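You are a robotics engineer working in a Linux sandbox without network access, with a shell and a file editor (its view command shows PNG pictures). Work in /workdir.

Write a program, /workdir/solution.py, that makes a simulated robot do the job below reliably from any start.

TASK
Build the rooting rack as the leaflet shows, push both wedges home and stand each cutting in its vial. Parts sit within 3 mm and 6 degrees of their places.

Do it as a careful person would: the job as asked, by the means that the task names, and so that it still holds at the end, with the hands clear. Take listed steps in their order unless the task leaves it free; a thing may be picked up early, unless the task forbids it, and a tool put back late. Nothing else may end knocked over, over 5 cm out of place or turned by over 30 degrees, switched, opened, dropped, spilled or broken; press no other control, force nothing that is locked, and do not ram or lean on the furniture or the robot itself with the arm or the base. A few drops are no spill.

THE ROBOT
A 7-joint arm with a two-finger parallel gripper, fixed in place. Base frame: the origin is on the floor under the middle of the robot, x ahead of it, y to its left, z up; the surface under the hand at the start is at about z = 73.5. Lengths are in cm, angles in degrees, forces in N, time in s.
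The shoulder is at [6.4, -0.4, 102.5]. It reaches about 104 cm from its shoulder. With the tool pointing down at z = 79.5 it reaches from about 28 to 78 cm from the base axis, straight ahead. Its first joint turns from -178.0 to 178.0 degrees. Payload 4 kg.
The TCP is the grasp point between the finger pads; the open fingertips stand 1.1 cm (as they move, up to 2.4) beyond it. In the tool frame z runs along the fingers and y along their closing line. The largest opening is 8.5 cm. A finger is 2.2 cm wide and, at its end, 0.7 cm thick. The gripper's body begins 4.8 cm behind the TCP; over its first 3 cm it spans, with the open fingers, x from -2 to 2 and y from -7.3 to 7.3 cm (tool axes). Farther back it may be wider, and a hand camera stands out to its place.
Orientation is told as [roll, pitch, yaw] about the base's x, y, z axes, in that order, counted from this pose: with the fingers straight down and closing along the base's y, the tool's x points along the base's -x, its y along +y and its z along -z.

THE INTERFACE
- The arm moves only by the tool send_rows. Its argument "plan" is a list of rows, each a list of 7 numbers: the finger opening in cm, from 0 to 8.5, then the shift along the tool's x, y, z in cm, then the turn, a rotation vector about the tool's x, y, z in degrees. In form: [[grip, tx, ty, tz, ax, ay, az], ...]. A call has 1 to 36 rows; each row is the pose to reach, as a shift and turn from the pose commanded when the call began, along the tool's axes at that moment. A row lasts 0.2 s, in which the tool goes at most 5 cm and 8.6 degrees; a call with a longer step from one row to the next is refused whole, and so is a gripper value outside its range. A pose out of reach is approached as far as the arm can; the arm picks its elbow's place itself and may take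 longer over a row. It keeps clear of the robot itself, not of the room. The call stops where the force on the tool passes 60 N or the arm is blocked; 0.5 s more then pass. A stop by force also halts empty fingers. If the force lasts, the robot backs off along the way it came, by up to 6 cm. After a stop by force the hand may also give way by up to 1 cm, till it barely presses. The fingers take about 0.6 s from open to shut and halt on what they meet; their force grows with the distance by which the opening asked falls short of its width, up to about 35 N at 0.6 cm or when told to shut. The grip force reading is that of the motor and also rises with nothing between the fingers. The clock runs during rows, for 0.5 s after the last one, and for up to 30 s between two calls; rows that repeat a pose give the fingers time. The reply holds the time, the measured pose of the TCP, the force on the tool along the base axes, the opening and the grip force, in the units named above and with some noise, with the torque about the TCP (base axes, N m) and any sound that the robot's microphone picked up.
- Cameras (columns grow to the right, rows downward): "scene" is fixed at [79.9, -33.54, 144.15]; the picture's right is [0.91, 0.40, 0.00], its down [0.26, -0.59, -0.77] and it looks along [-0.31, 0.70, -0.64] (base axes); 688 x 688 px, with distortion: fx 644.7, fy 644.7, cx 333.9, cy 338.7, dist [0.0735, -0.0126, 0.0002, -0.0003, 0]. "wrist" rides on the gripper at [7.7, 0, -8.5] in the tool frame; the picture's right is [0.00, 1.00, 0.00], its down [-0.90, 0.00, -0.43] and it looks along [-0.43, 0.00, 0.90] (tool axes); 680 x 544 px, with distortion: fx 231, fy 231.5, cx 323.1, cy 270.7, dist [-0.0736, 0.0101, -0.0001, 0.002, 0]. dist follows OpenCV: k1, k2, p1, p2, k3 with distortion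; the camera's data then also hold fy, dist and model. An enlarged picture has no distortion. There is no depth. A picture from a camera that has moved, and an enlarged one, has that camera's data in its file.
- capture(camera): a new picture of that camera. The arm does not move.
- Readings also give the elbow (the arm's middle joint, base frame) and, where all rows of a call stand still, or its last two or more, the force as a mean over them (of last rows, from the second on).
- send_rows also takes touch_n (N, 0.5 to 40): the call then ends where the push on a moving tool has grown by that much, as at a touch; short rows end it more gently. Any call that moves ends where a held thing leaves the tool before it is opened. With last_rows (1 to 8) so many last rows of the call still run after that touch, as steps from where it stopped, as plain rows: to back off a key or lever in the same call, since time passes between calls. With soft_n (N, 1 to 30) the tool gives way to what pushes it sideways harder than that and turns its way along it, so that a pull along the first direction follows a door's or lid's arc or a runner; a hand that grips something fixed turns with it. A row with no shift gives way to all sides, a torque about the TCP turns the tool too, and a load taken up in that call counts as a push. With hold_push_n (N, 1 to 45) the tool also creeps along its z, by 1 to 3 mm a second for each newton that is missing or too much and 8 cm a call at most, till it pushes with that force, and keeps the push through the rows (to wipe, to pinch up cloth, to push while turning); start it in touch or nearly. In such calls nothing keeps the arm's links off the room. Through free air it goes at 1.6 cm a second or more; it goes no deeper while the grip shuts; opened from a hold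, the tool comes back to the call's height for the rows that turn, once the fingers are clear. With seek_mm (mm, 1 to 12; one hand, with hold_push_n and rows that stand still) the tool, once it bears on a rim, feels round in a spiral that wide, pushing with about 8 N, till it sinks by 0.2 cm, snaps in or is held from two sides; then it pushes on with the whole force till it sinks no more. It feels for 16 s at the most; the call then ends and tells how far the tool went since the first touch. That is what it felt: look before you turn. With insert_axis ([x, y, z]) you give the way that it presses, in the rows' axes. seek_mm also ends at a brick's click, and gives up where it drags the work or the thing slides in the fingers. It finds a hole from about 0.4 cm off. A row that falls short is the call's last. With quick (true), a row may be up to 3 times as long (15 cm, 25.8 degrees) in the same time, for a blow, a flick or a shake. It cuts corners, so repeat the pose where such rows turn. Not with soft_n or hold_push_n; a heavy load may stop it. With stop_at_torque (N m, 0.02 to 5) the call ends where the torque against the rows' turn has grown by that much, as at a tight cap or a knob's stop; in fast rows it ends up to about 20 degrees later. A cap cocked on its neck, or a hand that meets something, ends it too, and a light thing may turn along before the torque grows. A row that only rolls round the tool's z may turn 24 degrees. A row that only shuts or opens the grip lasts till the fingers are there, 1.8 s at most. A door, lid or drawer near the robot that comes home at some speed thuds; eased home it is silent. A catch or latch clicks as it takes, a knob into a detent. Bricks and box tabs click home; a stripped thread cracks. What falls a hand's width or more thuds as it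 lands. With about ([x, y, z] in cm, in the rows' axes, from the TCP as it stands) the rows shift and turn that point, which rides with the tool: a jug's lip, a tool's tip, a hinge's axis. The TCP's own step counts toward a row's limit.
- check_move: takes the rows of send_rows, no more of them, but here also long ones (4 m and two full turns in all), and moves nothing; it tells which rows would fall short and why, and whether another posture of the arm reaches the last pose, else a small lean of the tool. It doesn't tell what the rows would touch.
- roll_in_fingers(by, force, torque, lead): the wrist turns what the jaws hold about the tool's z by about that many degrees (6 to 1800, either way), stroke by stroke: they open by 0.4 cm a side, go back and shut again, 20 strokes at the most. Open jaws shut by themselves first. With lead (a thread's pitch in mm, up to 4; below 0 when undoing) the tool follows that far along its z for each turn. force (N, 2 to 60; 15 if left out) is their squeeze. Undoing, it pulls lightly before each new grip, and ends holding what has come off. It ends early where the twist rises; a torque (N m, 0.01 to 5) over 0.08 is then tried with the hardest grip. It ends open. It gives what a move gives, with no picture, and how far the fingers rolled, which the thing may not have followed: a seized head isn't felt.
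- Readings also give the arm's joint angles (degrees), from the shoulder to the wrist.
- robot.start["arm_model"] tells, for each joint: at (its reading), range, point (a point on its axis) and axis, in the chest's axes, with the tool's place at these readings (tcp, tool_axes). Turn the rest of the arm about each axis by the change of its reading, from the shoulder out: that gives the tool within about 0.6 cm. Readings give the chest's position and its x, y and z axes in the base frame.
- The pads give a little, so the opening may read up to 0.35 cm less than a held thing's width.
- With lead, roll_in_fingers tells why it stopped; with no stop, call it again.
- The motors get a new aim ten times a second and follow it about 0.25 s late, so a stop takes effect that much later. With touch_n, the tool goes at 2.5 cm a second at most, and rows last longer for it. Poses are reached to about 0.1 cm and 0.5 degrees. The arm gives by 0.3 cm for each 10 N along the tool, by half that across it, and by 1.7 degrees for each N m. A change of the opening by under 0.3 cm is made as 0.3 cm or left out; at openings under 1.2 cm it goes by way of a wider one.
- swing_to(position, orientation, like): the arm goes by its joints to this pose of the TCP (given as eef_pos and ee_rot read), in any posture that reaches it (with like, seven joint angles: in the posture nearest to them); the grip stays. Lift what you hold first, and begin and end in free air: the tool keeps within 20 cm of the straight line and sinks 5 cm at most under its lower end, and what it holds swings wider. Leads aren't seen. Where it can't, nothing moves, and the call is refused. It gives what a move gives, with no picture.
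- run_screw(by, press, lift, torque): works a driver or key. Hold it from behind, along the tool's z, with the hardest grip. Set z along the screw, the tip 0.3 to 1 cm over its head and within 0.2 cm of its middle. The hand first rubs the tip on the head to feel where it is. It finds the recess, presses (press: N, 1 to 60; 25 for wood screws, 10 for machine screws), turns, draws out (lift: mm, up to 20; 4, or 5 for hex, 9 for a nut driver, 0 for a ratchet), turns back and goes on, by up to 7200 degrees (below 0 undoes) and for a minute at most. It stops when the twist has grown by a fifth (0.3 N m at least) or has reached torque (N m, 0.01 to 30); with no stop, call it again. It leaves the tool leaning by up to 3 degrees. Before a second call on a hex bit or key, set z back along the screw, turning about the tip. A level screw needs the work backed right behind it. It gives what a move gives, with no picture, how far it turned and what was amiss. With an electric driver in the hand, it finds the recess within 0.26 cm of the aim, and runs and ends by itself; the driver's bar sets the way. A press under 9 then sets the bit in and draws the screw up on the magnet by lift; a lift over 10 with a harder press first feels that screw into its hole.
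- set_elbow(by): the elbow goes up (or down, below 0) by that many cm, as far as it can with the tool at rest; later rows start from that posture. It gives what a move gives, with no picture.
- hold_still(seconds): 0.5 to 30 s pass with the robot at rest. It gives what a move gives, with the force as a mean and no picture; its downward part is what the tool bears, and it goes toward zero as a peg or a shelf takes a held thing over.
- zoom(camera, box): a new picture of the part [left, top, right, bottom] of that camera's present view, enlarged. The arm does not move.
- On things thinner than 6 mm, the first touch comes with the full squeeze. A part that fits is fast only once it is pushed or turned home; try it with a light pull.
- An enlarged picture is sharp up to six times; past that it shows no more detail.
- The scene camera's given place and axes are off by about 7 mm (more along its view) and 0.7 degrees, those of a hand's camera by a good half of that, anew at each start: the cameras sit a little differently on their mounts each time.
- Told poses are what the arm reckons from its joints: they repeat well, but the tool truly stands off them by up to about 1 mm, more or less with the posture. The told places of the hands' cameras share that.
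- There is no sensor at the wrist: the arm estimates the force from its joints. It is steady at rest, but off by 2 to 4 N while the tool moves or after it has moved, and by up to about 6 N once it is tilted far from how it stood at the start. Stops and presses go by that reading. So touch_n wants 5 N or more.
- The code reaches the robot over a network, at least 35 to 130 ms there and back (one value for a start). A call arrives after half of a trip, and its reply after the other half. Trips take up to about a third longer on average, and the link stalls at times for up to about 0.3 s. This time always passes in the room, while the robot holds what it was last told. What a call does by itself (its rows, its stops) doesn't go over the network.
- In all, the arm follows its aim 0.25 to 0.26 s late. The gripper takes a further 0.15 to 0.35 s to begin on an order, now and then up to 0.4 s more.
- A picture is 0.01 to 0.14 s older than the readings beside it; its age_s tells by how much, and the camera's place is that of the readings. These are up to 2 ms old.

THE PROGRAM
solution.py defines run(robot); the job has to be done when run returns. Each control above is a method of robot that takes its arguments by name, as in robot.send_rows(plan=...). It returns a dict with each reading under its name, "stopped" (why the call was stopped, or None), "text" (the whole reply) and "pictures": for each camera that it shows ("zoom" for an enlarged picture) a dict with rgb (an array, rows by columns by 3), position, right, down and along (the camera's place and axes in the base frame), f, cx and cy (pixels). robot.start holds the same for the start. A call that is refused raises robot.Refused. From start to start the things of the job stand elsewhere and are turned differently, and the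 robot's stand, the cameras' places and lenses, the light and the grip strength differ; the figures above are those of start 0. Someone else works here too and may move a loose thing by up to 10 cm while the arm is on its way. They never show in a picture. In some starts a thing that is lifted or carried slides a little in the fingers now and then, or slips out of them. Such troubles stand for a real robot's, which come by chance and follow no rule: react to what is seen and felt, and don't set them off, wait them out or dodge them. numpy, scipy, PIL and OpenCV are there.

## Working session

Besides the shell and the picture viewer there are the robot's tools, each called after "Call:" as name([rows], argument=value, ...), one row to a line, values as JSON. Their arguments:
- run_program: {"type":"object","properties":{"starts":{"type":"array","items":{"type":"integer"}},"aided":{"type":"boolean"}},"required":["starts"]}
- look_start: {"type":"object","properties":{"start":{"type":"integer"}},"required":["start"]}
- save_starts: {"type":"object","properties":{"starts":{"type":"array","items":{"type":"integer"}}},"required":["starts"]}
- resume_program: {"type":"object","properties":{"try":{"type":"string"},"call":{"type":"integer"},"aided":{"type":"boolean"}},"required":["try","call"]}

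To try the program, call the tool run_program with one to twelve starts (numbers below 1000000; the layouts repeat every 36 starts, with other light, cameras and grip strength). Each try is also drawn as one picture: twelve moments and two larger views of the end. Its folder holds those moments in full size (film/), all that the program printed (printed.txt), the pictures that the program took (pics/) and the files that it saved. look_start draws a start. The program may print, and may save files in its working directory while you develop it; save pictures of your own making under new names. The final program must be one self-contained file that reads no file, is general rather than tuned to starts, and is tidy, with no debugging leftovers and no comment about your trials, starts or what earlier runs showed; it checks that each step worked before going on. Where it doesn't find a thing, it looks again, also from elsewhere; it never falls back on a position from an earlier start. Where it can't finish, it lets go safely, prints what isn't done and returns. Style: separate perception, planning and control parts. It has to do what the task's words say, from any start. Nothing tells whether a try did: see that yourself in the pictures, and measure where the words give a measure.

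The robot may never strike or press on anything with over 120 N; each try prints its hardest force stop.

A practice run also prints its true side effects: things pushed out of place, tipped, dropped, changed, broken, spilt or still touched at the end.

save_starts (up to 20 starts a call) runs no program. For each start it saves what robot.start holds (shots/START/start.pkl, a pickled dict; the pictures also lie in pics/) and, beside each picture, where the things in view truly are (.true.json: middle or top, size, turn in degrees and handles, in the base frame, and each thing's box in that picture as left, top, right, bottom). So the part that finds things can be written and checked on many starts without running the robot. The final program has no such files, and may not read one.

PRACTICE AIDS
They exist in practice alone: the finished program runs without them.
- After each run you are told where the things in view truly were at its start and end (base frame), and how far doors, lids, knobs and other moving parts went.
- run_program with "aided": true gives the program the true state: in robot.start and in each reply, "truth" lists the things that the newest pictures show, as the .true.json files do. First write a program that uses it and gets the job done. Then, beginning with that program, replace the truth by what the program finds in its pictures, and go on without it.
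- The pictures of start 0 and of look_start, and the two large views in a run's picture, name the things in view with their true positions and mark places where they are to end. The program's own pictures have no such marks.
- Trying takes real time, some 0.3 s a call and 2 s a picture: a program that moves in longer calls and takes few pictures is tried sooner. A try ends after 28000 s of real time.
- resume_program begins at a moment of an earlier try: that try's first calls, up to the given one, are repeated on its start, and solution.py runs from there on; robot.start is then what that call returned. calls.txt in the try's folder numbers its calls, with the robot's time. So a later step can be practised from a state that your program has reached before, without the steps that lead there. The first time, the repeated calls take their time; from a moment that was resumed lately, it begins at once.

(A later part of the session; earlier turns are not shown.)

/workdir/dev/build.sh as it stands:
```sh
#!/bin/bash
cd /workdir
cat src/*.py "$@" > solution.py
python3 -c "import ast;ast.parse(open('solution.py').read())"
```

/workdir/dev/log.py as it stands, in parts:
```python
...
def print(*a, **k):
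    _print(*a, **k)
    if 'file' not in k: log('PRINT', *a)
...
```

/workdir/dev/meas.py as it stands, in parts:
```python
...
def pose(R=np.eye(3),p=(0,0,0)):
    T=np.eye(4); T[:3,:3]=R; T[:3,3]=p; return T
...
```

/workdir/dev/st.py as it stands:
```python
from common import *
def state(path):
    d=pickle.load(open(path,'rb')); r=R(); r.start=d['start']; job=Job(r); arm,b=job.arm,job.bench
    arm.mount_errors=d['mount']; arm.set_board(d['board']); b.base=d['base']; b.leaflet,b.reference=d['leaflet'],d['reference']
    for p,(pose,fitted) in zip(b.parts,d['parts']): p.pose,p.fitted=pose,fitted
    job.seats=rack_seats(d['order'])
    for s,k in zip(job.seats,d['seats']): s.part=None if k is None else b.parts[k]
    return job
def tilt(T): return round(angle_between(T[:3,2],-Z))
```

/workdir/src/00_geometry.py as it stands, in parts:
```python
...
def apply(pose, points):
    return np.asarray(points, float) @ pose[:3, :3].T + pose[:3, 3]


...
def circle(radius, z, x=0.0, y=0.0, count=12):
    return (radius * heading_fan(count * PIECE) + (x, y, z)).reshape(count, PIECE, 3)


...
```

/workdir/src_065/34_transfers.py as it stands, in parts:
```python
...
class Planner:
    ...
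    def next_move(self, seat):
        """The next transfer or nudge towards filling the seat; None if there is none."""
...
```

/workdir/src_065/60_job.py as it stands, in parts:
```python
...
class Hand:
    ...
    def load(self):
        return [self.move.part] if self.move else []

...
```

```bash
cd /workdir; cat src/34_transfers.py; cat dev/py; cat dev/common.py | head -30
```

```text
# ==================================================================================================
# Planning: grasps and transfers
# ==================================================================================================

PLAY = 1.2          # by so much the fingers open wider than a part
LOCKED = 3.0        # the width across a cheek and the head of a wedge that is home
REGRASP = 8.0       # the cost of putting a part down and taking it up again
AWKWARD = 9.0       # the cost from which a transfer is better made in two stages


@lru_cache(maxsize=None)
def hand_sweep(width):
    """The room that the hand takes up, open and shut on a part of this width."""
    shut = hand_skin(width)
    return np.vstack([hand_skin(width + PLAY), shut[shut[:, 2] > -3]]) if width else shut


def purchase(kind, tools, width):
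    """For each tool pose, the area of the part that the ends of the pads cover."""
    pad = np.array([(x, 0, fingertip(width) - back)
                    for x in np.arange(-1.05, 1.1, 0.1) for back in np.arange(0.05, 2, 0.1)])
    return 0.01 * (distance_from(kind.shape.solids, carried(tools, pad)) < 0).sum(1)


@lru_cache(maxsize=None)
def grasps_of(kind):
    """The tool poses in the part's frame that fit round it, with their widths and costs."""
    grasps = []
    for pinch in kind.pinches:
        square = unit(np.cross(pinch.across, Z if pinch.across[2] == 0 else X))
        tools, costs = [], []
        for angle, side, (rank, depth) in itertools.product(
                range(0, 360, 10), (1, -1), enumerate(pinch.depths)):
            z = turn(pinch.across, angle)[:3, :3] @ square
            tools.append(frame(pinch.centre + (depth - fingertip(pinch.width)) * z, z,
                               side * np.cross(pinch.across, z)))
            costs.append(pinch.cost + 0.5 * rank)
        skin = hand_sweep(pinch.width)
        pads = (skin[:, 2] > -1.5) & (np.abs(skin[:, 1]) < pinch.width / 2 + 0.2)
        room = clearance(carried(np.array(tools), skin[~pads]), kind.shape.solids, 0.3)
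        costs = costs + 6 * np.maximum(0, 1 - purchase(kind, np.array(tools), pinch.width) / 0.7)
        grasps += [(tool, pinch.width, cost)
                   for tool, cost, free in zip(tools, costs, room > 0.12) if free]
    return tuple(map(np.array, zip(*grasps)))


@dataclass
class Transfer:
    """A way of taking a part to a goal."""
    part: Part
    grasp: np.ndarray       # the tool in the part's frame
    width: float
    goal: np.ndarray
    pick: np.ndarray        # the arm's postures at either end
    place: np.ndarray
    cost: float
    seat: Seat = None       # None for a move that only puts the part somewhere else
    is_retreat: bool = False


@dataclass
class Nudge:
    """A way of pushing a part that cannot be gripped where it lies, with the fingers shut."""
    part: Part
    tool: np.ndarray        # where the push starts, in the part's frame
    posture: np.ndarray
    stroke: np.ndarray      # how the tool moves from there
    goal: np.ndarray        # roughly where that takes the part


def first(options):
    """The first of the options that is not None, if any."""
    return next(filter(None, options), None)


def hover_height(tools, width):
    """How far over each tool pose the hand is clear of everything loose."""
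    tips = np.array([(x, 0, fingertip(width)) for x in span(1.1)])
    return np.maximum(4.0, ABOVE_VIALS - carried(tools, tips)[..., 2].min(1))


class Planner:
    """Chooses grasps, and the moves that have to come first where a part cannot go directly."""

    def __init__(self, arm, bench):
        self.arm, self.bench = arm, bench
        self.shunned = []   # tool poses at which the hand has been hindered
        self.staged = set()  # parts that have been put down again to spare the arm an awkward move

    @property
    def kinematics(self):
        return self.arm.kinematics

    def stations(self, tools, widths, without, entry=None):
        """The posture for each tool pose and what it costs; infinite where the hand cannot be.

        With an entry the pose is one of letting go: the hand comes that way and draws back.
        """
        postures, costs = np.zeros((len(tools), 7)), np.full(len(tools), np.inf)
        tilt = np.degrees(np.arccos(np.clip(-tools[:, 2, 2], -1, 1)))
        mishaps = sum(((np.abs(tools - pose) < (0.25, 0.25, 0.25, 1.5)).all((1, 2))
                       for pose in self.shunned), np.zeros(len(tools)))
        ways, skew, shortfall = [(0 * Z, 0)], 0.3, 1.0
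        if entry is not None:
            ways, skew, shortfall = [*ways, (entry / 2, 0), (entry, 0), (0 * Z, 3)], 1.0, 0.1
        usable = (tilt < 82) & (np.abs(tools[:, 2, 1]) < skew) & (mishaps < 3)
        solids = self.bench.solids(*without)
        for width in set(widths):
            at, skin = np.flatnonzero(usable & (widths == width)), hand_sweep(width)
            room = np.ones(len(at))
            for offset, back in ways:
                if len(at):
                    poses = shift(offset) @ tools[at] @ shift(0, 0, -back)
                    room = np.minimum(room, self.room(poses, skin, without))
                    at, room = at[room > 0.2], room[room > 0.2]
            if not len(at):
                continue
            postures[at], valid = self.kinematics.solve(tools[at])
            above = tools[at].copy()
            above[:, :3, 3] += (hover_height(above, width)[:, None] * Z if entry is None
                                else entry + 3 * Z)
            q, reached = self.kinematics.follow(above, postures[at], 6, tolerance=shortfall)
            valid &= (reached & (np.abs(q - postures[at]).max(1) < 40)
                      & (arm_clearance(self.kinematics, postures[at], solids) > 0.5))
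            cost = (4 * (1 - room) ** 2 + (tilt[at] / 50) ** 2 + (tilt[at] / 70) ** 10
                    + self.kinematics.strain(postures[at]) + self.kinematics.strain(q)
                    + 2 * mishaps[at])
            costs[at] = np.where(valid, cost, np.inf)
        return postures, costs

    def room(self, tools, skin, without):
        """The hand's clearance; the ground and the rack are better known than the rest."""
        points, bench = carried(tools, skin), self.bench
        return np.min([np.interp(clearance(points, bench.GROUND, 0.4), (0, 0.2, 0.4), (0, 0.2, 1)),
                       2.5 * clearance(points, bench.rack(*without), 0.4),
                       clearance(points, bench.clutter(*without), 1.0)], 0)

    def swing_cost(self, starts, ends):
        """Grows with the joints' travel, and as the hand strays from over the board on the way."""
        midway = (starts + ends) / 2
        return np.abs(ends - starts).max(1) / 200 + straying(self.kinematics, midway) / 4

    def vacant(self, goals, part, *ignored):
        """Those of the goals at which the part would meet nothing loose."""
        strays = [solid for other in self.bench.loose() if other not in (part, *ignored)
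                  for solid in other.solids]
        return goals[clearance(carried(goals, part.kind.shape.skin), strays) > 0.5]

    def transfers(self, part, goals, entry, ignored=()):
        """The ways of taking a part to one of the goals with a single grasp, best first."""
        grasps, widths, costs = grasps_of(part.kind)
        without = part, *ignored
        goals = self.vacant(goals, *without)
        picks, pick_costs = self.stations(part.pose @ grasps, widths, without)
        ranked = [k for k in np.argsort(costs + pick_costs) if np.isfinite(pick_costs[k])]
        found = []
        while ranked and len(goals):
            if found and min(t.cost for t in found) < (costs + pick_costs)[ranked[0]] + 1.5:
                break
            batch, ranked = np.split(ranked, [max(8, 500 // len(goals))])
            k, j = np.array(list(itertools.product(batch, range(len(goals))))).T
            places, place_costs = self.stations(goals[j] @ grasps[k], widths[k], without, entry)
            total = (costs + pick_costs)[k] + place_costs + self.swing_cost(picks[k], places)
            found += [Transfer(part, grasps[k[i]], widths[k[i]], goals[j[i]], picks[k[i]],
                               places[i], total[i]) for i in np.flatnonzero(np.isfinite(total))]
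            ranked = list(ranked)
        return sorted(found, key=lambda transfer: transfer.cost)

    def free_spots(self, part, rest):
        """Poses for setting a part down on the board, well away from the work still to come."""
        places = ground_grid((-40, 40), (-20, 4), 0, 2.0).reshape(-1, 3)
        centred = shift(-apply(rest, part.kind.shape.skin.mean(0)) * (1, 1, 0)) @ rest
        things = [s for s in self.bench.solids(part) if s not in self.bench.GROUND]
        waiting = self.bench.loose(CHEEKS, SLATES, RAILS, WEDGES, VIALS)
        needed = BASE.solids + [s for other in waiting if other is not part for s in other.solids]
        stretch = norm((places - self.kinematics.shoulder)[:, :2], axis=1)
        merit = (0.5 * np.minimum(distance_from(needed, places + Z), 10)
                 + 0.4 * np.minimum(distance_from(OFF_TABLE, places), 12)
                 - 0.3 * np.abs(stretch - 50).clip(10))
        spots = []
        for yaw in range(0, 360, 30):
            poses = np.array([shift(place) @ turn(Z, yaw) @ centred for place in places])
            points = carried(poses, part.kind.shape.skin[::3])
            room = clearance(points, things, 4.0)
            inside = box(BOARD_X, BOARD_Y, span(99)).distance(points).max(1) < -1.0
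            score = np.where(inside & (room > 0.8), merit + room, -np.inf)
            for _ in range(2):
                best = np.argmax(score)
                if np.isfinite(score[best]):
                    spots.append(poses[best])
                score[norm(places - places[best], axis=1) < 8] = -np.inf
        return np.array(spots).reshape(-1, 4, 4)

    def aside(self, part, depth=1):
        """A transfer that gets a part out of the way, or first one that hinders this."""
        rest = max(part.kind.rests, key=lambda rest: rest[2, :3] @ part.pose[2, :3])
        spots = self.free_spots(part, rest)
        spots = spots[norm(spots[:, :3, 3] - part.pose[:3, 3], axis=1) > 6]
        return (first(self.transfers(part, spots, Z))
                or (self.clearing(part, spots, Z, depth - 1) if depth and len(spots) else None))

    def blockers(self, part, goals, entry):
        """The loose things that have to make way before a part can go to one of the goals."""
        ends = np.array([part.points.mean(0), goals[0, :3, 3]])
        away = {other: distance_from(other.solids, ends).min()
                for other in self.bench.known(VIALS, WEDGES, *CUTTINGS.values())
                if other is not part}
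        suspects = [other for other in sorted(away, key=away.get)[:4] if away[other] < 14]
        enough = []
        if not suspects or not self.transfers(part, goals, entry, suspects):
            return
        for count in range(1, len(suspects) + 1):
            for group in itertools.combinations(suspects, count):
                is_least = not any(smaller.issubset(group) for smaller in enough)
                if is_least and self.transfers(part, goals, entry, group):
                    enough.append(set(group))
                    yield from group

    def clearing(self, part, goals, entry, depth=1):
        """A transfer that takes away something loose that is in the way."""
        return first(self.aside(other, depth) for other in self.blockers(part, goals, entry))

    def staging(self, part, goals, entry):
        """The first of the transfers that take a part to a goal by way of putting it down."""
        grasps, widths, costs = grasps_of(part.kind)

        def costs_at(poses, entry=None):
            return np.array([self.stations(pose @ grasps, widths, [part], entry)[1]
                             for pose in poses])

        at_start, goals = costs_at([part.pose]), self.vacant(goals, part)
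        spots = np.concatenate([self.free_spots(part, rest) for rest in part.kind.rests])
        if np.isinf(at_start).all() or not len(spots) or not len(goals):
            return None
        at_spot, onward = costs_at(spots), costs_at(goals, entry).min(0)
        for _ in range(3):  # what remains to do from each spot, and with each grasp
            remains = (at_spot + costs + onward).min(1)
            onward = np.minimum(onward, (at_spot + REGRASP + remains[:, None]).min(0))
        total = (at_start + costs + at_spot).min(1) + remains
        ways = ((move.cost + remains[k], move) for k in np.argsort(total) if total[k] < np.inf
                for move in self.transfers(part, spots[[k]], Z)[:1])
        return min(itertools.islice(ways, 8), key=lambda way: way[0], default=(0, None))[1]

    def pressing(self, seat, part, width):
        """The tool pose and posture in which the fingers hold a wedge's head against its cheek."""
        tips = np.array([frame((-0.7, 0, 0.95 + 0.6 * abs(lean)), lean * Y - Z, side * Y)
                         for lean in np.linspace(-1.8, 1.8, 25) for side in (1, -1)])
        tools = self.bench.base @ seat.pose @ tips @ shift(0, 0, -fingertip(LOCKED))
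        postures, costs = self.stations(tools, np.full(len(tools), width), [part])
        best = np.argmin(costs + np.abs(postures - self.arm.joints).max(1) / 400)
        return (tools[best], postures[best]) if costs[best] < np.inf else None

    def pushers(self, part, middle, way):
        """Poses of the shut hand just behind a part that is to be pushed one way."""
        poses, backed = [], np.array([shift(-back * way) for back in np.arange(0.8, 4, 0.2)])
        outward = unit((middle - self.kinematics.shoulder) * (1, 1, 0))
        middle = middle + min(0.4, part.points[:, 2].max() - middle[2] - 0.25) * Z
        for side, lean in itertools.product(range(0, 360, 90), (0, 0.15, 0.4)):
            tip = frame(middle, lean * outward - Z, heading(bearing(way) + side))
            tools = backed @ tip @ shift(0, 0, -fingertip(0))
            clear = clearance(carried(tools, hand_skin(0)), part.solids) > 0.14
            poses += [tools[np.argmax(clear)]] if clear.any() else []
        return np.array(poses).reshape(-1, 4, 4)

    def nudging(self, part):
        """A push that gets a part to where the fingers fit round it."""
        shape, (grasps, widths, costs) = part.kind.shape, grasps_of(part.kind)
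        body = part.solids[0].pose[:3, 3]
        things = [solid for solid in self.bench.solids(part) if solid not in self.bench.GROUND]
        along = bearing(apply(part.pose, np.ptp(shape.skin, axis=0) ** 4) - part.pose[:3, 3])
        best = np.inf, None
        for angle, distance in itertools.product(range(0, 360, 30), (2.0, 3.5, 5.0)):
            way = heading(along + angle)
            path = np.array([shift(d * way) @ part.pose for d in np.linspace(0, distance, 6)])
            room = clearance(carried(path, shape.skin), things)
            jam = max(0, min(room[0], 0) - room.min())
            tools = self.pushers(part, body, way)
            if jam > 0.8 or not len(tools):
                continue
            jam += max(0, -clearance(carried(path, shape.solids[0].skin(0.5)), things).min())
            shut, stroke = np.zeros(len(tools)), (distance + 0.3) * way
            postures, start_costs = self.stations(tools, shut, [part])
            cost = start_costs + self.stations(shift(stroke) @ tools, shut, [part])[1]
            k = np.argmin(cost)
            cost = cost[k] + 0.3 * distance + 6 * jam + abs(np.sin(np.radians(angle)))
            if cost < best[0]:
                cost += (costs + self.stations(path[-1] @ grasps, widths, [part])[1]).min()
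            if cost < best[0]:
                best = cost, Nudge(part, inv(part.pose) @ tools[k], postures[k], stroke, path[-1])
        return best[1]

    def next_move(self, seat):
        """The next transfer or nudge towards filling the seat; None if there is none."""
        parts, goals = self.bench.known(seat.kind), seat.goals(self.bench.base)
        parts.sort(key=lambda part: norm(part.pose[:3, 3] - goals[0, :3, 3]))
        direct, moves = [], (first(self.transfers(part, goals, seat.entry)) for part in parts)
        for move in filter(None, moves):
            direct.append(replace(move, seat=seat))
            if move.cost < AWKWARD or move.part in self.staged:
                return direct[-1]
        if direct:
            move = min(direct, key=lambda move: move.cost)
            self.staged.add(move.part)
            staging = self.staging(move.part, goals, seat.entry)
            return staging if staging and staging.cost < move.cost - 3 else move
        blockers = (other for part in parts for other in self.blockers(part, goals, seat.entry))
        return (first(helper(part, goals, seat.entry)
                      for helper in (self.clearing, self.staging) for part in parts)
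                or first(self.nudging(part) for part in itertools.chain(blockers, parts)
                         if part.kind is not VIALS))

    def onward(self, move, goals=None, drop=0.0):
        """The best way on with the grasp that the hand has; None if there is none."""
        if goals is None:
            goals = move.seat.goals(self.bench.base) if move.seat else move.goal[None]
        tools, entry = shift(drop * Z) @ goals @ move.grasp, move.seat.entry if move.seat else Z
        places, costs = self.stations(tools, np.full(len(goals), move.width), [move.part], entry)
        best = np.argmin(costs + 2 * self.swing_cost(self.arm.joints, places))
        return replace(move, goal=goals[best], place=places[best]) if costs[best] < np.inf else None

    def retreat(self, move):
        """A way of putting down the part in the hand; at a pinch, back where it was taken up."""
        back = replace(move, seat=None, goal=move.part.hints[0], place=move.pick, is_retreat=True)
        spots = np.concatenate([self.free_spots(move.part, rest) for rest in move.part.kind.rests])
        return first(self.onward(back, spots, drop) for drop in (0, 0.8, 1.6) if len(spots)) or back


#!/bin/bash
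cd /workdir; PYTHONPATH=/workdir/dev:$PYTHONPATH exec python3 "$@"
import sys, pickle, time, glob, numpy as np, cv2
sys.path.insert(0,'/workdir'); sys.path.insert(0,'/workdir/dev')
from solution import *
from mont import mont
np.set_printoptions(suppress=True,linewidth=170,precision=2)
class R: pass
def load(path,cal=True):
    d=pickle.load(open(path,'rb')); r=R(); r.start=d['start']; arm=Arm(r); arm.set_board(d['board'])
    cam=lambda p: rigid(Rotation.from_matrix(np.c_[p['right'],p['down'],p['along']]).as_matrix(),p['position'])
    mount=inv(told_tool(r.start))@cam(r.start['pictures']['wrist'])
    views=[arm.view(p,'wrist') for p,_ in d['pics']]
    for v in views: v.told=(v.told[0],v.told[0]@inv(mount)); arm.locate(v)
    if cal:
        board,sup=fit_pose(views,LANDMARKS,np.eye(4),(1.2,1.2,0.4,0,0,1.2))
        arm.set_board(arm.board@board); [arm.locate(v) for v in views]
        b,m,sup=calibrate(views)
        arm.set_board(arm.board@b); arm.mount_errors['wrist']=m; [arm.locate(v) for v in views]
        d['sup']=sup
    return d,arm,views
def bgr(v): return cv2.cvtColor(np.clip(v.rgb,0,255).astype(np.uint8),cv2.COLOR_RGB2BGR)
def truths(d,arm):
    out=[]; by=untwist(arm.board)[5]
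    for t in d['truth']:
        p=apply(inv(arm.board),t['centre'])
        if not any(n==t['name'] and norm(p-q)<0.5 for n,q,_,_ in out): out.append((t['name'],p,(t['yaw']-by+180)%360-180,t['tilt']))
    return out
SURVEYS=['runs/008_start0/survey.pkl']+sorted(glob.glob('runs/009_*/survey.pkl'),key=lambda s:int(s.split('start')[1].split('/')[0]))
def overlay(v,shape,pose,hiders=(),size=400,green=False,pad=1.3,others=()):
    uv=v.project(apply(pose,shape.skin)); lo,hi=np.clip(uv.min(0),0,v.size),np.clip(uv.max(0),0,v.size); c=(lo+hi)/2; h=max((hi-lo).max()/2*pad,10); k=size/(2*h)
    M=np.array([[k,0,size/2-k*c[0]],[0,k,size/2-k*c[1]]])
```

```bash
cd /workdir; dev/build.sh; cat > dev/t_x.py <<'E'
from st import *
import time, resource
job=state('/workdir/runs/066_start1620/state466.pkl')
for p in job.bench.parts: print(p.kind.name, p.fitted, None if p.pose is None else (p.pose[:3,3].round(1), p.pose[:3,2].round(2)))
seat=[s for s in job.seats if not s.part][0]; print(seat.name)
t=time.time(); m=job.planner.next_move(seat); print(time.time()-t, m and m.goal[:3,3], resource.getrusage(0).ru_maxrss/1e3)
E
(ulimit -v 3000000; timeout 500 dev/py dev/t_x.py)
```

```text
cheek True (array([13.8,  0. ,  2. ]), array([0., 0., 1.]))
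cheek True (array([-13.8,   0. ,   2. ]), array([0., 0., 1.]))
slate True (array([ 0. , -3.5,  0.8]), array([0., 0., 1.]))
top rail True (array([0., 0., 8.]), array([0., 0., 1.]))
wedge True (array([14., -0.,  9.]), array([ 0., -0.,  1.]))
wedge True (array([-14. ,  -0.1,   9.1]), array([-0.01, -0.  ,  1.  ]))
vial False (array([-29.6, -19.2,   0. ]), array([0., 0., 1.]))
vial False (array([-40.5,  -3.7,   0. ]), array([0., 0., 1.]))
vial False (array([-39.5,  21.6,   0.5]), array([-0.01, -1.  ,  0.  ]))
vial True (array([-9.6,  0. ,  0.8]), array([0., 0., 1.]))
purple cutting False (array([28.1,  3.7,  1.5]), array([ 0.69, -0.72, -0.06]))
green cutting False (array([-3. , -8.4,  1.6]), array([ 0.85, -0.52, -0.13]))
red cutting False (array([ 37.1, -23.3,   1.7]), array([ 0.33,  0.93, -0.17]))
yellow cutting False (array([39.7, -8.2,  1.6]), array([-0.29, -0.95, -0.14]))
vial 2
2.8307950496673584 [-3.2  0.   0.8] 266.372
```

```bash
cd /workdir; dmesg 2>&1 | tail -5; cat /sys/fs/cgroup/memory.events /sys/fs/cgroup/memory.peak /sys/fs/cgroup/memory.max 2>&1; grep -E "found|askew|PRINT|STEP|PLAN" runs/066_start1620/log.txt | cut -c1-170; ls -la --time-style=full-iso runs/066_*/log.txt runs/066_*/solution.py
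```

```text
bash: line 454: dmesg: command not found
cat: /sys/fs/cgroup/memory.events: No such file or directory
cat: /sys/fs/cgroup/memory.peak: No such file or directory
cat: /sys/fs/cgroup/memory.max: No such file or directory
#30  found purple cutting (array([28.14,  3.74,  1.51]), array([ 0.69, -0.72, -0.06])) 0.66
#30  found green cutting (array([-3.04, -8.43,  1.61]), array([ 0.85, -0.52, -0.13])) 0.63
#30  found red cutting (array([ 37.14, -23.3 ,   1.68]), array([ 0.33,  0.93, -0.17])) 0.64
#30  found yellow cutting (array([39.73, -8.2 ,  1.59]), array([-0.29, -0.95, -0.14])) 0.68
#30  found wedge (array([-25.34, -12.09,   1.6 ]), array([-0.44, -0.07, -0.89])) 0.63
#30  found wedge (array([-17.52,  -8.62,   0.  ]), array([0., 0., 1.])) 0.74
#30  found vial (array([-29.65, -19.18,   0.  ]), array([0., 0., 1.])) 0.47
#30  found vial (array([-40.51,  -3.66,   0.  ]), array([0., 0., 1.])) 0.47
#30  found vial (array([-39.47,  21.6 ,   0.5 ]), array([-0.01, -1.  ,  0.  ])) 0.46
#30  found vial (array([-33.45,  -0.67,   0.  ]), array([0., 0., 1.])) 0.43
#30 STEP left cheek real 173
#30 PLAN left cheek ('cheek', array([-22.5 ,   1.5 ,   1.36]), '>', array([-13.8,   0. ,   2. ]), True, np.float64(1.2), 10, 10, np.float64(0.1))
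#42 PRINT DROP cheek [-17.24   0.58  21.34]
#44 PRINT left cheek: it slipped out of the fingers
#47 STEP left cheek real 209
#67  found cheek (array([-19.69,  -5.62,   0.6 ]), array([ 0.62, -0.78,  0.  ])) 0.45
#67  askew cheek (array([-19.51,  -5.43,   2.28]), array([ 0.59, -0.79, -0.15])) 0.51
#67  found wedge (array([-19.96, -13.33,   0.  ]), array([0., 0., 1.])) 0.7
#67 PLAN left cheek ('cheek', array([22.5 ,  1.5 ,  1.36]), '>', array([-13.8,   0. ,   2. ]), True, np.float64(1.2), 10, 10, np.float64(0.3))
#101 STEP left cheek real 393
#101 STEP right cheek real 393
#101 PLAN right cheek ('wedge', array([-19.96, -13.33,   0.  ]), '>', array([-37.74, -13.55,   0.  ]), False, np.float64(1.2), 10, 10, np.float64(2.6))
#114 PRINT DROP wedge [-35.84 -14.21  16.07]
#116 PRINT right cheek: it slipped out of the fingers
#119 STEP right cheek real 420
#138  found wedge (array([-35.24, -12.98,   0.  ]), array([0., 0., 1.])) 0.69
#138 PLAN right cheek ('cheek', array([-19.51,  -5.43,   2.28]), '>', array([13.8,  0. ,  2. ]), True, np.float64(5.4), 40, 60, np.float64(5.9))
#177 STEP right cheek real 521
#177 STEP slate real 521
#177 PLAN slate ('vial', array([-33.45,  -0.67,   0.  ]), '>', array([-16., -10.,   0.]), False, np.float64(2.8), 10, 10, np.float64(0.3))
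#198 STEP slate real 570
#198 PLAN slate ('slate', array([-33.5,   2.5,   0.4]), '>', array([ 0. , -3.5,  0.8]), True, np.float64(0.5), 20, 20, np.float64(0.8))
#212 PRINT DROP slate [-18.58   2.52  18.42]
#214 PRINT slate: it slipped out of the fingers
#217 STEP slate real 590
#237  found slate (array([-20.67,   2.85,   0.  ]), array([0., 0., 1.])) 0.35
#237  askew slate (array([-19.8 ,   2.64,   5.76]), array([ 0.1 ,  0.01, -1.  ])) 0.55
#237 PLAN slate ('slate', array([-19.42,   2.68,   1.78]), '>', array([ 0. , -3.5,  0.8]), True, np.float64(0.5), 5, 10, np.float64(0.2))
#272 STEP slate real 792
#272 STEP top rail real 792
#272 PLAN top rail ('top rail', array([  0. , -17.5,   1.2]), '>', array([0., 0., 8.]), True, np.float64(5.0), 0, 0, np.float64(1.2))
#313 STEP top rail real 860
#313 STEP left wedge real 860
#313 PLAN left wedge ('wedge', array([-35.24, -12.98,   0.  ]), '>', array([-15.7,   0. ,   9. ]), True, np.float64(1.2), 20, 20, np.float64(1.9))
#349 STEP left wedge real 935
#361 STEP right wedge real 951
#361 PLAN nudge wedge [-25.34 -12.09   1.6 ] [-2.27 -0.34  0.  ]
#368 PRINT right wedge: the wedge lies otherwise than it seemed
#369 STEP right wedge real 1060
#369 PLAN right wedge ('wedge', array([-25.66, -12.18,   0.  ]), '>', array([15.7,  0. ,  9. ]), True, np.float64(1.2), 10, 10, np.float64(1.4))
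#404 STEP right wedge real 1138
#432 STEP vial 1 real 1181
#432 PLAN vial 1 ('vial', array([-16., -10.,   0.]), '>', array([-9.6,  0. ,  0.8]), True, np.float64(2.8), 0, 0, np.float64(0.1))
#466 STEP vial 1 real 1264
#466 STEP vial 2 real 1264
-rw-r--r-- 1 agent agent  75930 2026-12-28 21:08:26.162625674 +0000 runs/066_start1620/log.txt
-rw-r--r-- 1 agent agent 126219 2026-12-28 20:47:20.563124597 +0000 runs/066_start1620/solution.py
-rw-r--r-- 1 agent agent  51947 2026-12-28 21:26:48.701459321 +0000 runs/066_start1731/log.txt
-rw-r--r-- 1 agent agent 126219 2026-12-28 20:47:05.686554927 +0000 runs/066_start1731/solution.py
-rw-r--r-- 1 agent agent  63011 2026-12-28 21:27:37.543191285 +0000 runs/066_start1772/log.txt
-rw-r--r-- 1 agent agent 126219 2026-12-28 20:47:05.647123288 +0000 runs/066_start1772/solution.py
-rw-r--r-- 1 agent agent 105648 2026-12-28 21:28:42.467512652 +0000 runs/066_start1849/log.txt
-rw-r--r-- 1 agent agent 126219 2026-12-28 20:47:33.629823903 +0000 runs/066_start1849/solution.py
-rw-r--r-- 1 agent agent  96588 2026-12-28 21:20:54.018339272 +0000 runs/066_start1886/log.txt
-rw-r--r-- 1 agent agent 126219 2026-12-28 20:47:34.738964247 +0000 runs/066_start1886/solution.py
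-rw-r--r-- 1 agent agent  62165 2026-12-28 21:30:41.063072678 +0000 runs/066_start1909/log.txt
-rw-r--r-- 1 agent agent 126219 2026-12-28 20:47:06.586391740 +0000 runs/066_start1909/solution.py
-rw-r--r-- 1 agent agent 131769 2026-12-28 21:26:02.588782578 +0000 runs/066_start1948/log.txt
-rw-r--r-- 1 agent agent 126219 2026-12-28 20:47:20.753237703 +0000 runs/066_start1948/solution.py
-rw-r--r-- 1 agent agent  53685 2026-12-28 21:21:02.242058804 +0000 runs/066_start1987/log.txt
-rw-r--r-- 1 agent agent 126219 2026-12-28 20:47:19.770687810 +0000 runs/066_start1987/solution.py
-rw-r--r-- 1 agent agent 134930 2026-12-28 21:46:10.621696700 +0000 runs/066_start2026/log.txt
-rw-r--r-- 1 agent agent 126219 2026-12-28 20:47:06.637925917 +0000 runs/066_start2026/solution.py
-rw-r--r-- 1 agent agent  92457 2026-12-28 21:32:59.599551107 +0000 runs/066_start2065/log.txt
-rw-r--r-- 1 agent agent 126219 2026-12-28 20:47:21.037812397 +0000 runs/066_start2065/solution.py
```

```bash
cd /workdir; cat dev/t_any.py dev/srch.py dev/drops.py; ls runs/066_start1620/pics | head -40; grep -h "found vial" runs/05[5-7]_*/log.txt runs/06*/log.txt | awk '$1=="#30" || $1=="#29" || $1=="#28"' | grep -v "0., 0., 1" | head
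```

```text
from srch import *
LOG=[]
for nm in ('find','near','askew'):
    def wrap(f,nm=nm):
        def g(self,kind,*a):
            t=time.time(); p,s=f(self,kind,*a); LOG.append((kind,nm,p,s,time.time()-t)); return p,s
        return g
    setattr(Finder,nm,wrap(getattr(Finder,nm)))
for a in sys.argv[1:]:
    run,calls=a.split(':')
    calls=sorted(int(f.split('search')[1][:-4]) for f in glob.glob(f'runs/{run}/search*.pkl'))[:int(calls[1:])] if calls[0]=='*' else map(int,calls.split(','))
    for call in calls:
        V,b,truth=load_search(run,call); lost=b.lost(); T={p:truth(p) for p in lost}; LOG.clear()
        Scout(None,b).find_lost(V)
        for p in lost:
            def err(pose): return min([norm(apply(pose,p.kind.shape.skin.mean(0))-t[1]) for t in T[p]],default=-1) if pose is not None else -1
            print(run,call,p.kind.name,[(np.round(t[1],1).tolist(),t[3]) for t in T[p]][:1],'|',*[f'{nm} {s:.2f}/{err(q):.1f}' for k,nm,q,s,dt in LOG if k is p.kind],'=>',None if p.pose is None else (round(float(err(p.pose)),1),round(angle_between(p.pose[:3,2],Z))),f'{sum(l[4] for l in LOG):.0f}s',flush=True)
from common import *
def load_search(run, call):
    d=pickle.load(open(f'runs/{run}/search{call}.pkl','rb'))
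    files=sorted((f for f in os.listdir(f'runs/{run}/pics') if f.endswith('.png') and not f.startswith('000')),key=lambda f:int(f.split('_')[0]))
    names=dict(zip(pickle.load(open(f'runs/{run}/piccalls.pkl','rb')),files)); V=[]
    for e in d['views']:
        v=View.__new__(View); v.__dict__.update(e); v.rgb=np.float32(cv2.imread(f'runs/{run}/pics/'+names[e['call']])[...,::-1]); V.append(v)
    b=Bench(); b.base,b.leaflet,b.reference=d['base'],d['leaflet'],d['reference']
    for p,(pose,fitted,hints) in zip(b.parts,d['parts']): p.pose,p.fitted,p.hints=pose,fitted,hints
    def truth(part):
        key=part.kind.name.split()[-1]; known=[o.points.mean(0) for o in b.parts if o.pose is not None]
        return [t for t in d['truth'] if key in t[0] and min(norm(known-t[1],axis=1))>1.2]
    return V,b,truth
def crop(v,p,r,size=240):
    uv=v.project(p+np.array(list(itertools.product((-r,r),repeat=3)))*0.6); c=v.project(p); h=np.abs(uv-c).max(); k=size/(2*h)
    return cv2.warpAffine(bgr(v),np.array([[k,0,size/2-k*c[0]],[0,k,size/2-k*c[1]]]),(size,size),flags=cv2.INTER_CUBIC)

# ---- practice only: deliberate drops ----
_P = dict(slate=0.45, cheek=0.3, top=0.35, wedge=0.2, vial=0.12)
_pick, _rise, _travel, _fl = Hand.pick, Hand.rise, Arm.travel, Scout.find_lost
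def _rng(arm):
    return _S.setdefault('rng', np.random.default_rng(int(abs(arm.robot.start['pictures']['scene']['f']) * 1000 + _SALT)))
_SALT = 0
def _drop(arm):
    op, hold = arm.opening, arm.hold
    print('DROP', _S['job'].hand.move.part.kind.name, arm.tool[:3, 3])
    arm.grip(arm.width + 0.4); arm.opening, arm.hold = op, hold; arm.send([np.zeros(6)] * 2)
def pick(self, move):
    r = _rng(self.arm); name = move.part.kind.name.split()[0]; done = _S.setdefault('dropped', set())
    _S['mode'] = None
    if move.part not in done and r.random() < _P.get(name, 0.1):
        done.add(move.part); _S['mode'] = 'rise' if r.random() < 0.45 else 'way'
    return _pick(self, move)
def rise(self):
    if self.move and _S.get('mode') == 'rise':
        _S['mode'] = None; self.arm.glide(shift(_rng(self.arm).uniform(0.5, 9) * Z) @ self.arm.aim, 3.0); _drop(self.arm)
    return _rise(self)
def travel(self, posture, points, solids):
    if self.hold and _S.get('mode') == 'way':
        _S['mode'] = None
        route = plan_route(self.kinematics, self.joints, posture, points, solids, self.hold)
        if route is not None:
            path = between(self.joints, *route)
            _travel(self, path[int(_rng(self).uniform(0.05, 0.95) * len(path))], points, solids); _drop(self)
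    return _travel(self, posture, points, solids)
def find_lost(self, views):
    b = self.bench; seen = []
    for v in views:
        for t in _TRUTH.get(v.call, []):
            p = apply(inv(self.arm.board), t['centre'])
            if not any(n == t['name'] and norm(p - q) < 0.5 for n, q, _, _ in seen): seen.append((t['name'], p, round((t['yaw'] - untwist(self.arm.board)[5] + 180) % 360 - 180), t.get('tilt')))
    if len(b.lost()) < 8:
        pickle.dump(dict(views=[_light(v) for v in views], base=b.base, leaflet=b.leaflet, reference=b.reference, parts=[(p.pose, p.fitted, p.hints) for p in b.parts], truth=seen), open(f"search{_S['n']}.pkl", 'wb'))
        for part in b.lost():
            key = part.kind.name.split()[-1]
            known = [apply(o.pose, o.kind.shape.skin.mean(0)) for o in b.parts if o.pose is not None]
            log('TRUTH', [t for t in seen if key in t[0] and min(norm(known - t[1], axis=1)) > 1.2])
    return _fl(self, views)
Hand.pick, Hand.rise, Arm.travel, Scout.find_lost = pick, rise, travel, find_lost
_TRUTH = {}
_look = Arm.look
def look(self, camera='wrist'):
    v = _look(self, camera); _TRUTH[v.call] = _S['truth'] or []; return v
Arm.look = look
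000_scene.json
000_scene.png
000_wrist.json
000_wrist.png
001_scene.json
001_scene.png
002_zoom.json
002_zoom.png
003_zoom.json
003_zoom.png
004_zoom.json
004_zoom.png
009_wrist.json
009_wrist.png
011_wrist.json
011_wrist.png
014_wrist.json
014_wrist.png
018_wrist.json
018_wrist.png
023_wrist.json
023_wrist.png
026_wrist.json
026_wrist.png
028_wrist.json
028_wrist.png
032_wrist.json
032_wrist.png
035_wrist.json
035_wrist.png
037_wrist.json
037_wrist.png
041_wrist.json
041_wrist.png
042_zoom.json
042_zoom.png
045_wrist.json
045_wrist.png
046_zoom.json
046_zoom.png
#30  found vial (array([-39.47,  21.6 ,   0.5 ]), array([-0.01, -1.  ,  0.  ])) 0.46
```

```bash
cd /workdir; cat > dev/t_x.py <<'E'
from st import *
import json
job=state('/workdir/runs/066_start1620/state30.pkl'); arm=job.arm
d=pickle.load(open('/workdir/runs/066_start1620/state30.pkl','rb'))
print(list(d['start'].keys()))
for t in d['start'].get('truth',[]):
    print(t['name'], apply(inv(arm.board),t['centre']).round(1), t.get('tilt'))
ims=[]
for f in sorted(glob.glob('runs/066_start1620/pics/0[0-3]*_wrist.png'))[1:11]:
    j=json.load(open(f[:-4]+'.json')); im=cv2.imread(f)
    p=apply(arm.board,np.array([-39.47,16,0.5]))-np.array(j['position'])
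    z=p@j['along']; u=j['cx']+j['f']*(p@j['right'])/z; v=j['cy']+j['f']*(p@j['down'])/z
    if z>0: cv2.circle(im,(int(u),int(v)),50,(0,0,255),1)
    ims.append(cv2.resize(im,(510,408)))
cv2.imwrite('view/a.png',np.vstack([np.hstack(ims[k:k+3]) for k in (0,3,6)]))
E
dev/py dev/t_x.py
```

```text
['stopped', 'text', 't', 'eef_pos', 'ee_rot', 'force', 'torque', 'grip_width', 'grasp_force', 'joint angles', 'elbow', 'chest position', 'chest axes', 'truth', 'arm_model']
side cheek [-22.6   1.5   5.3] 0
locking wedge [-25.7 -12.2   1.1] 0
side cheek [22.6  1.5  5.3] 0
locking wedge [-17.5  -8.6   1.1] 0
top rail [  0.  -17.5   1.8] 0
rooting vial [-33.4  -0.6   5.6] 0
tradescantia cutting [29.2  2.5  1.5] 93
rooting vial [-39.7  16.1   0.6] 90
pothos cutting [-1.8 -9.3  1.5] 98
rooting vial [-40.5  -3.6   5.6] 0
coleus cutting [ 37.7 -21.8   1.5] 98
rooting vial [-29.6 -19.2   5.6] 0
philodendron cutting [39.3 -9.7  1.5] 98
slate sign [-33.4   2.5   2.5] 0
```

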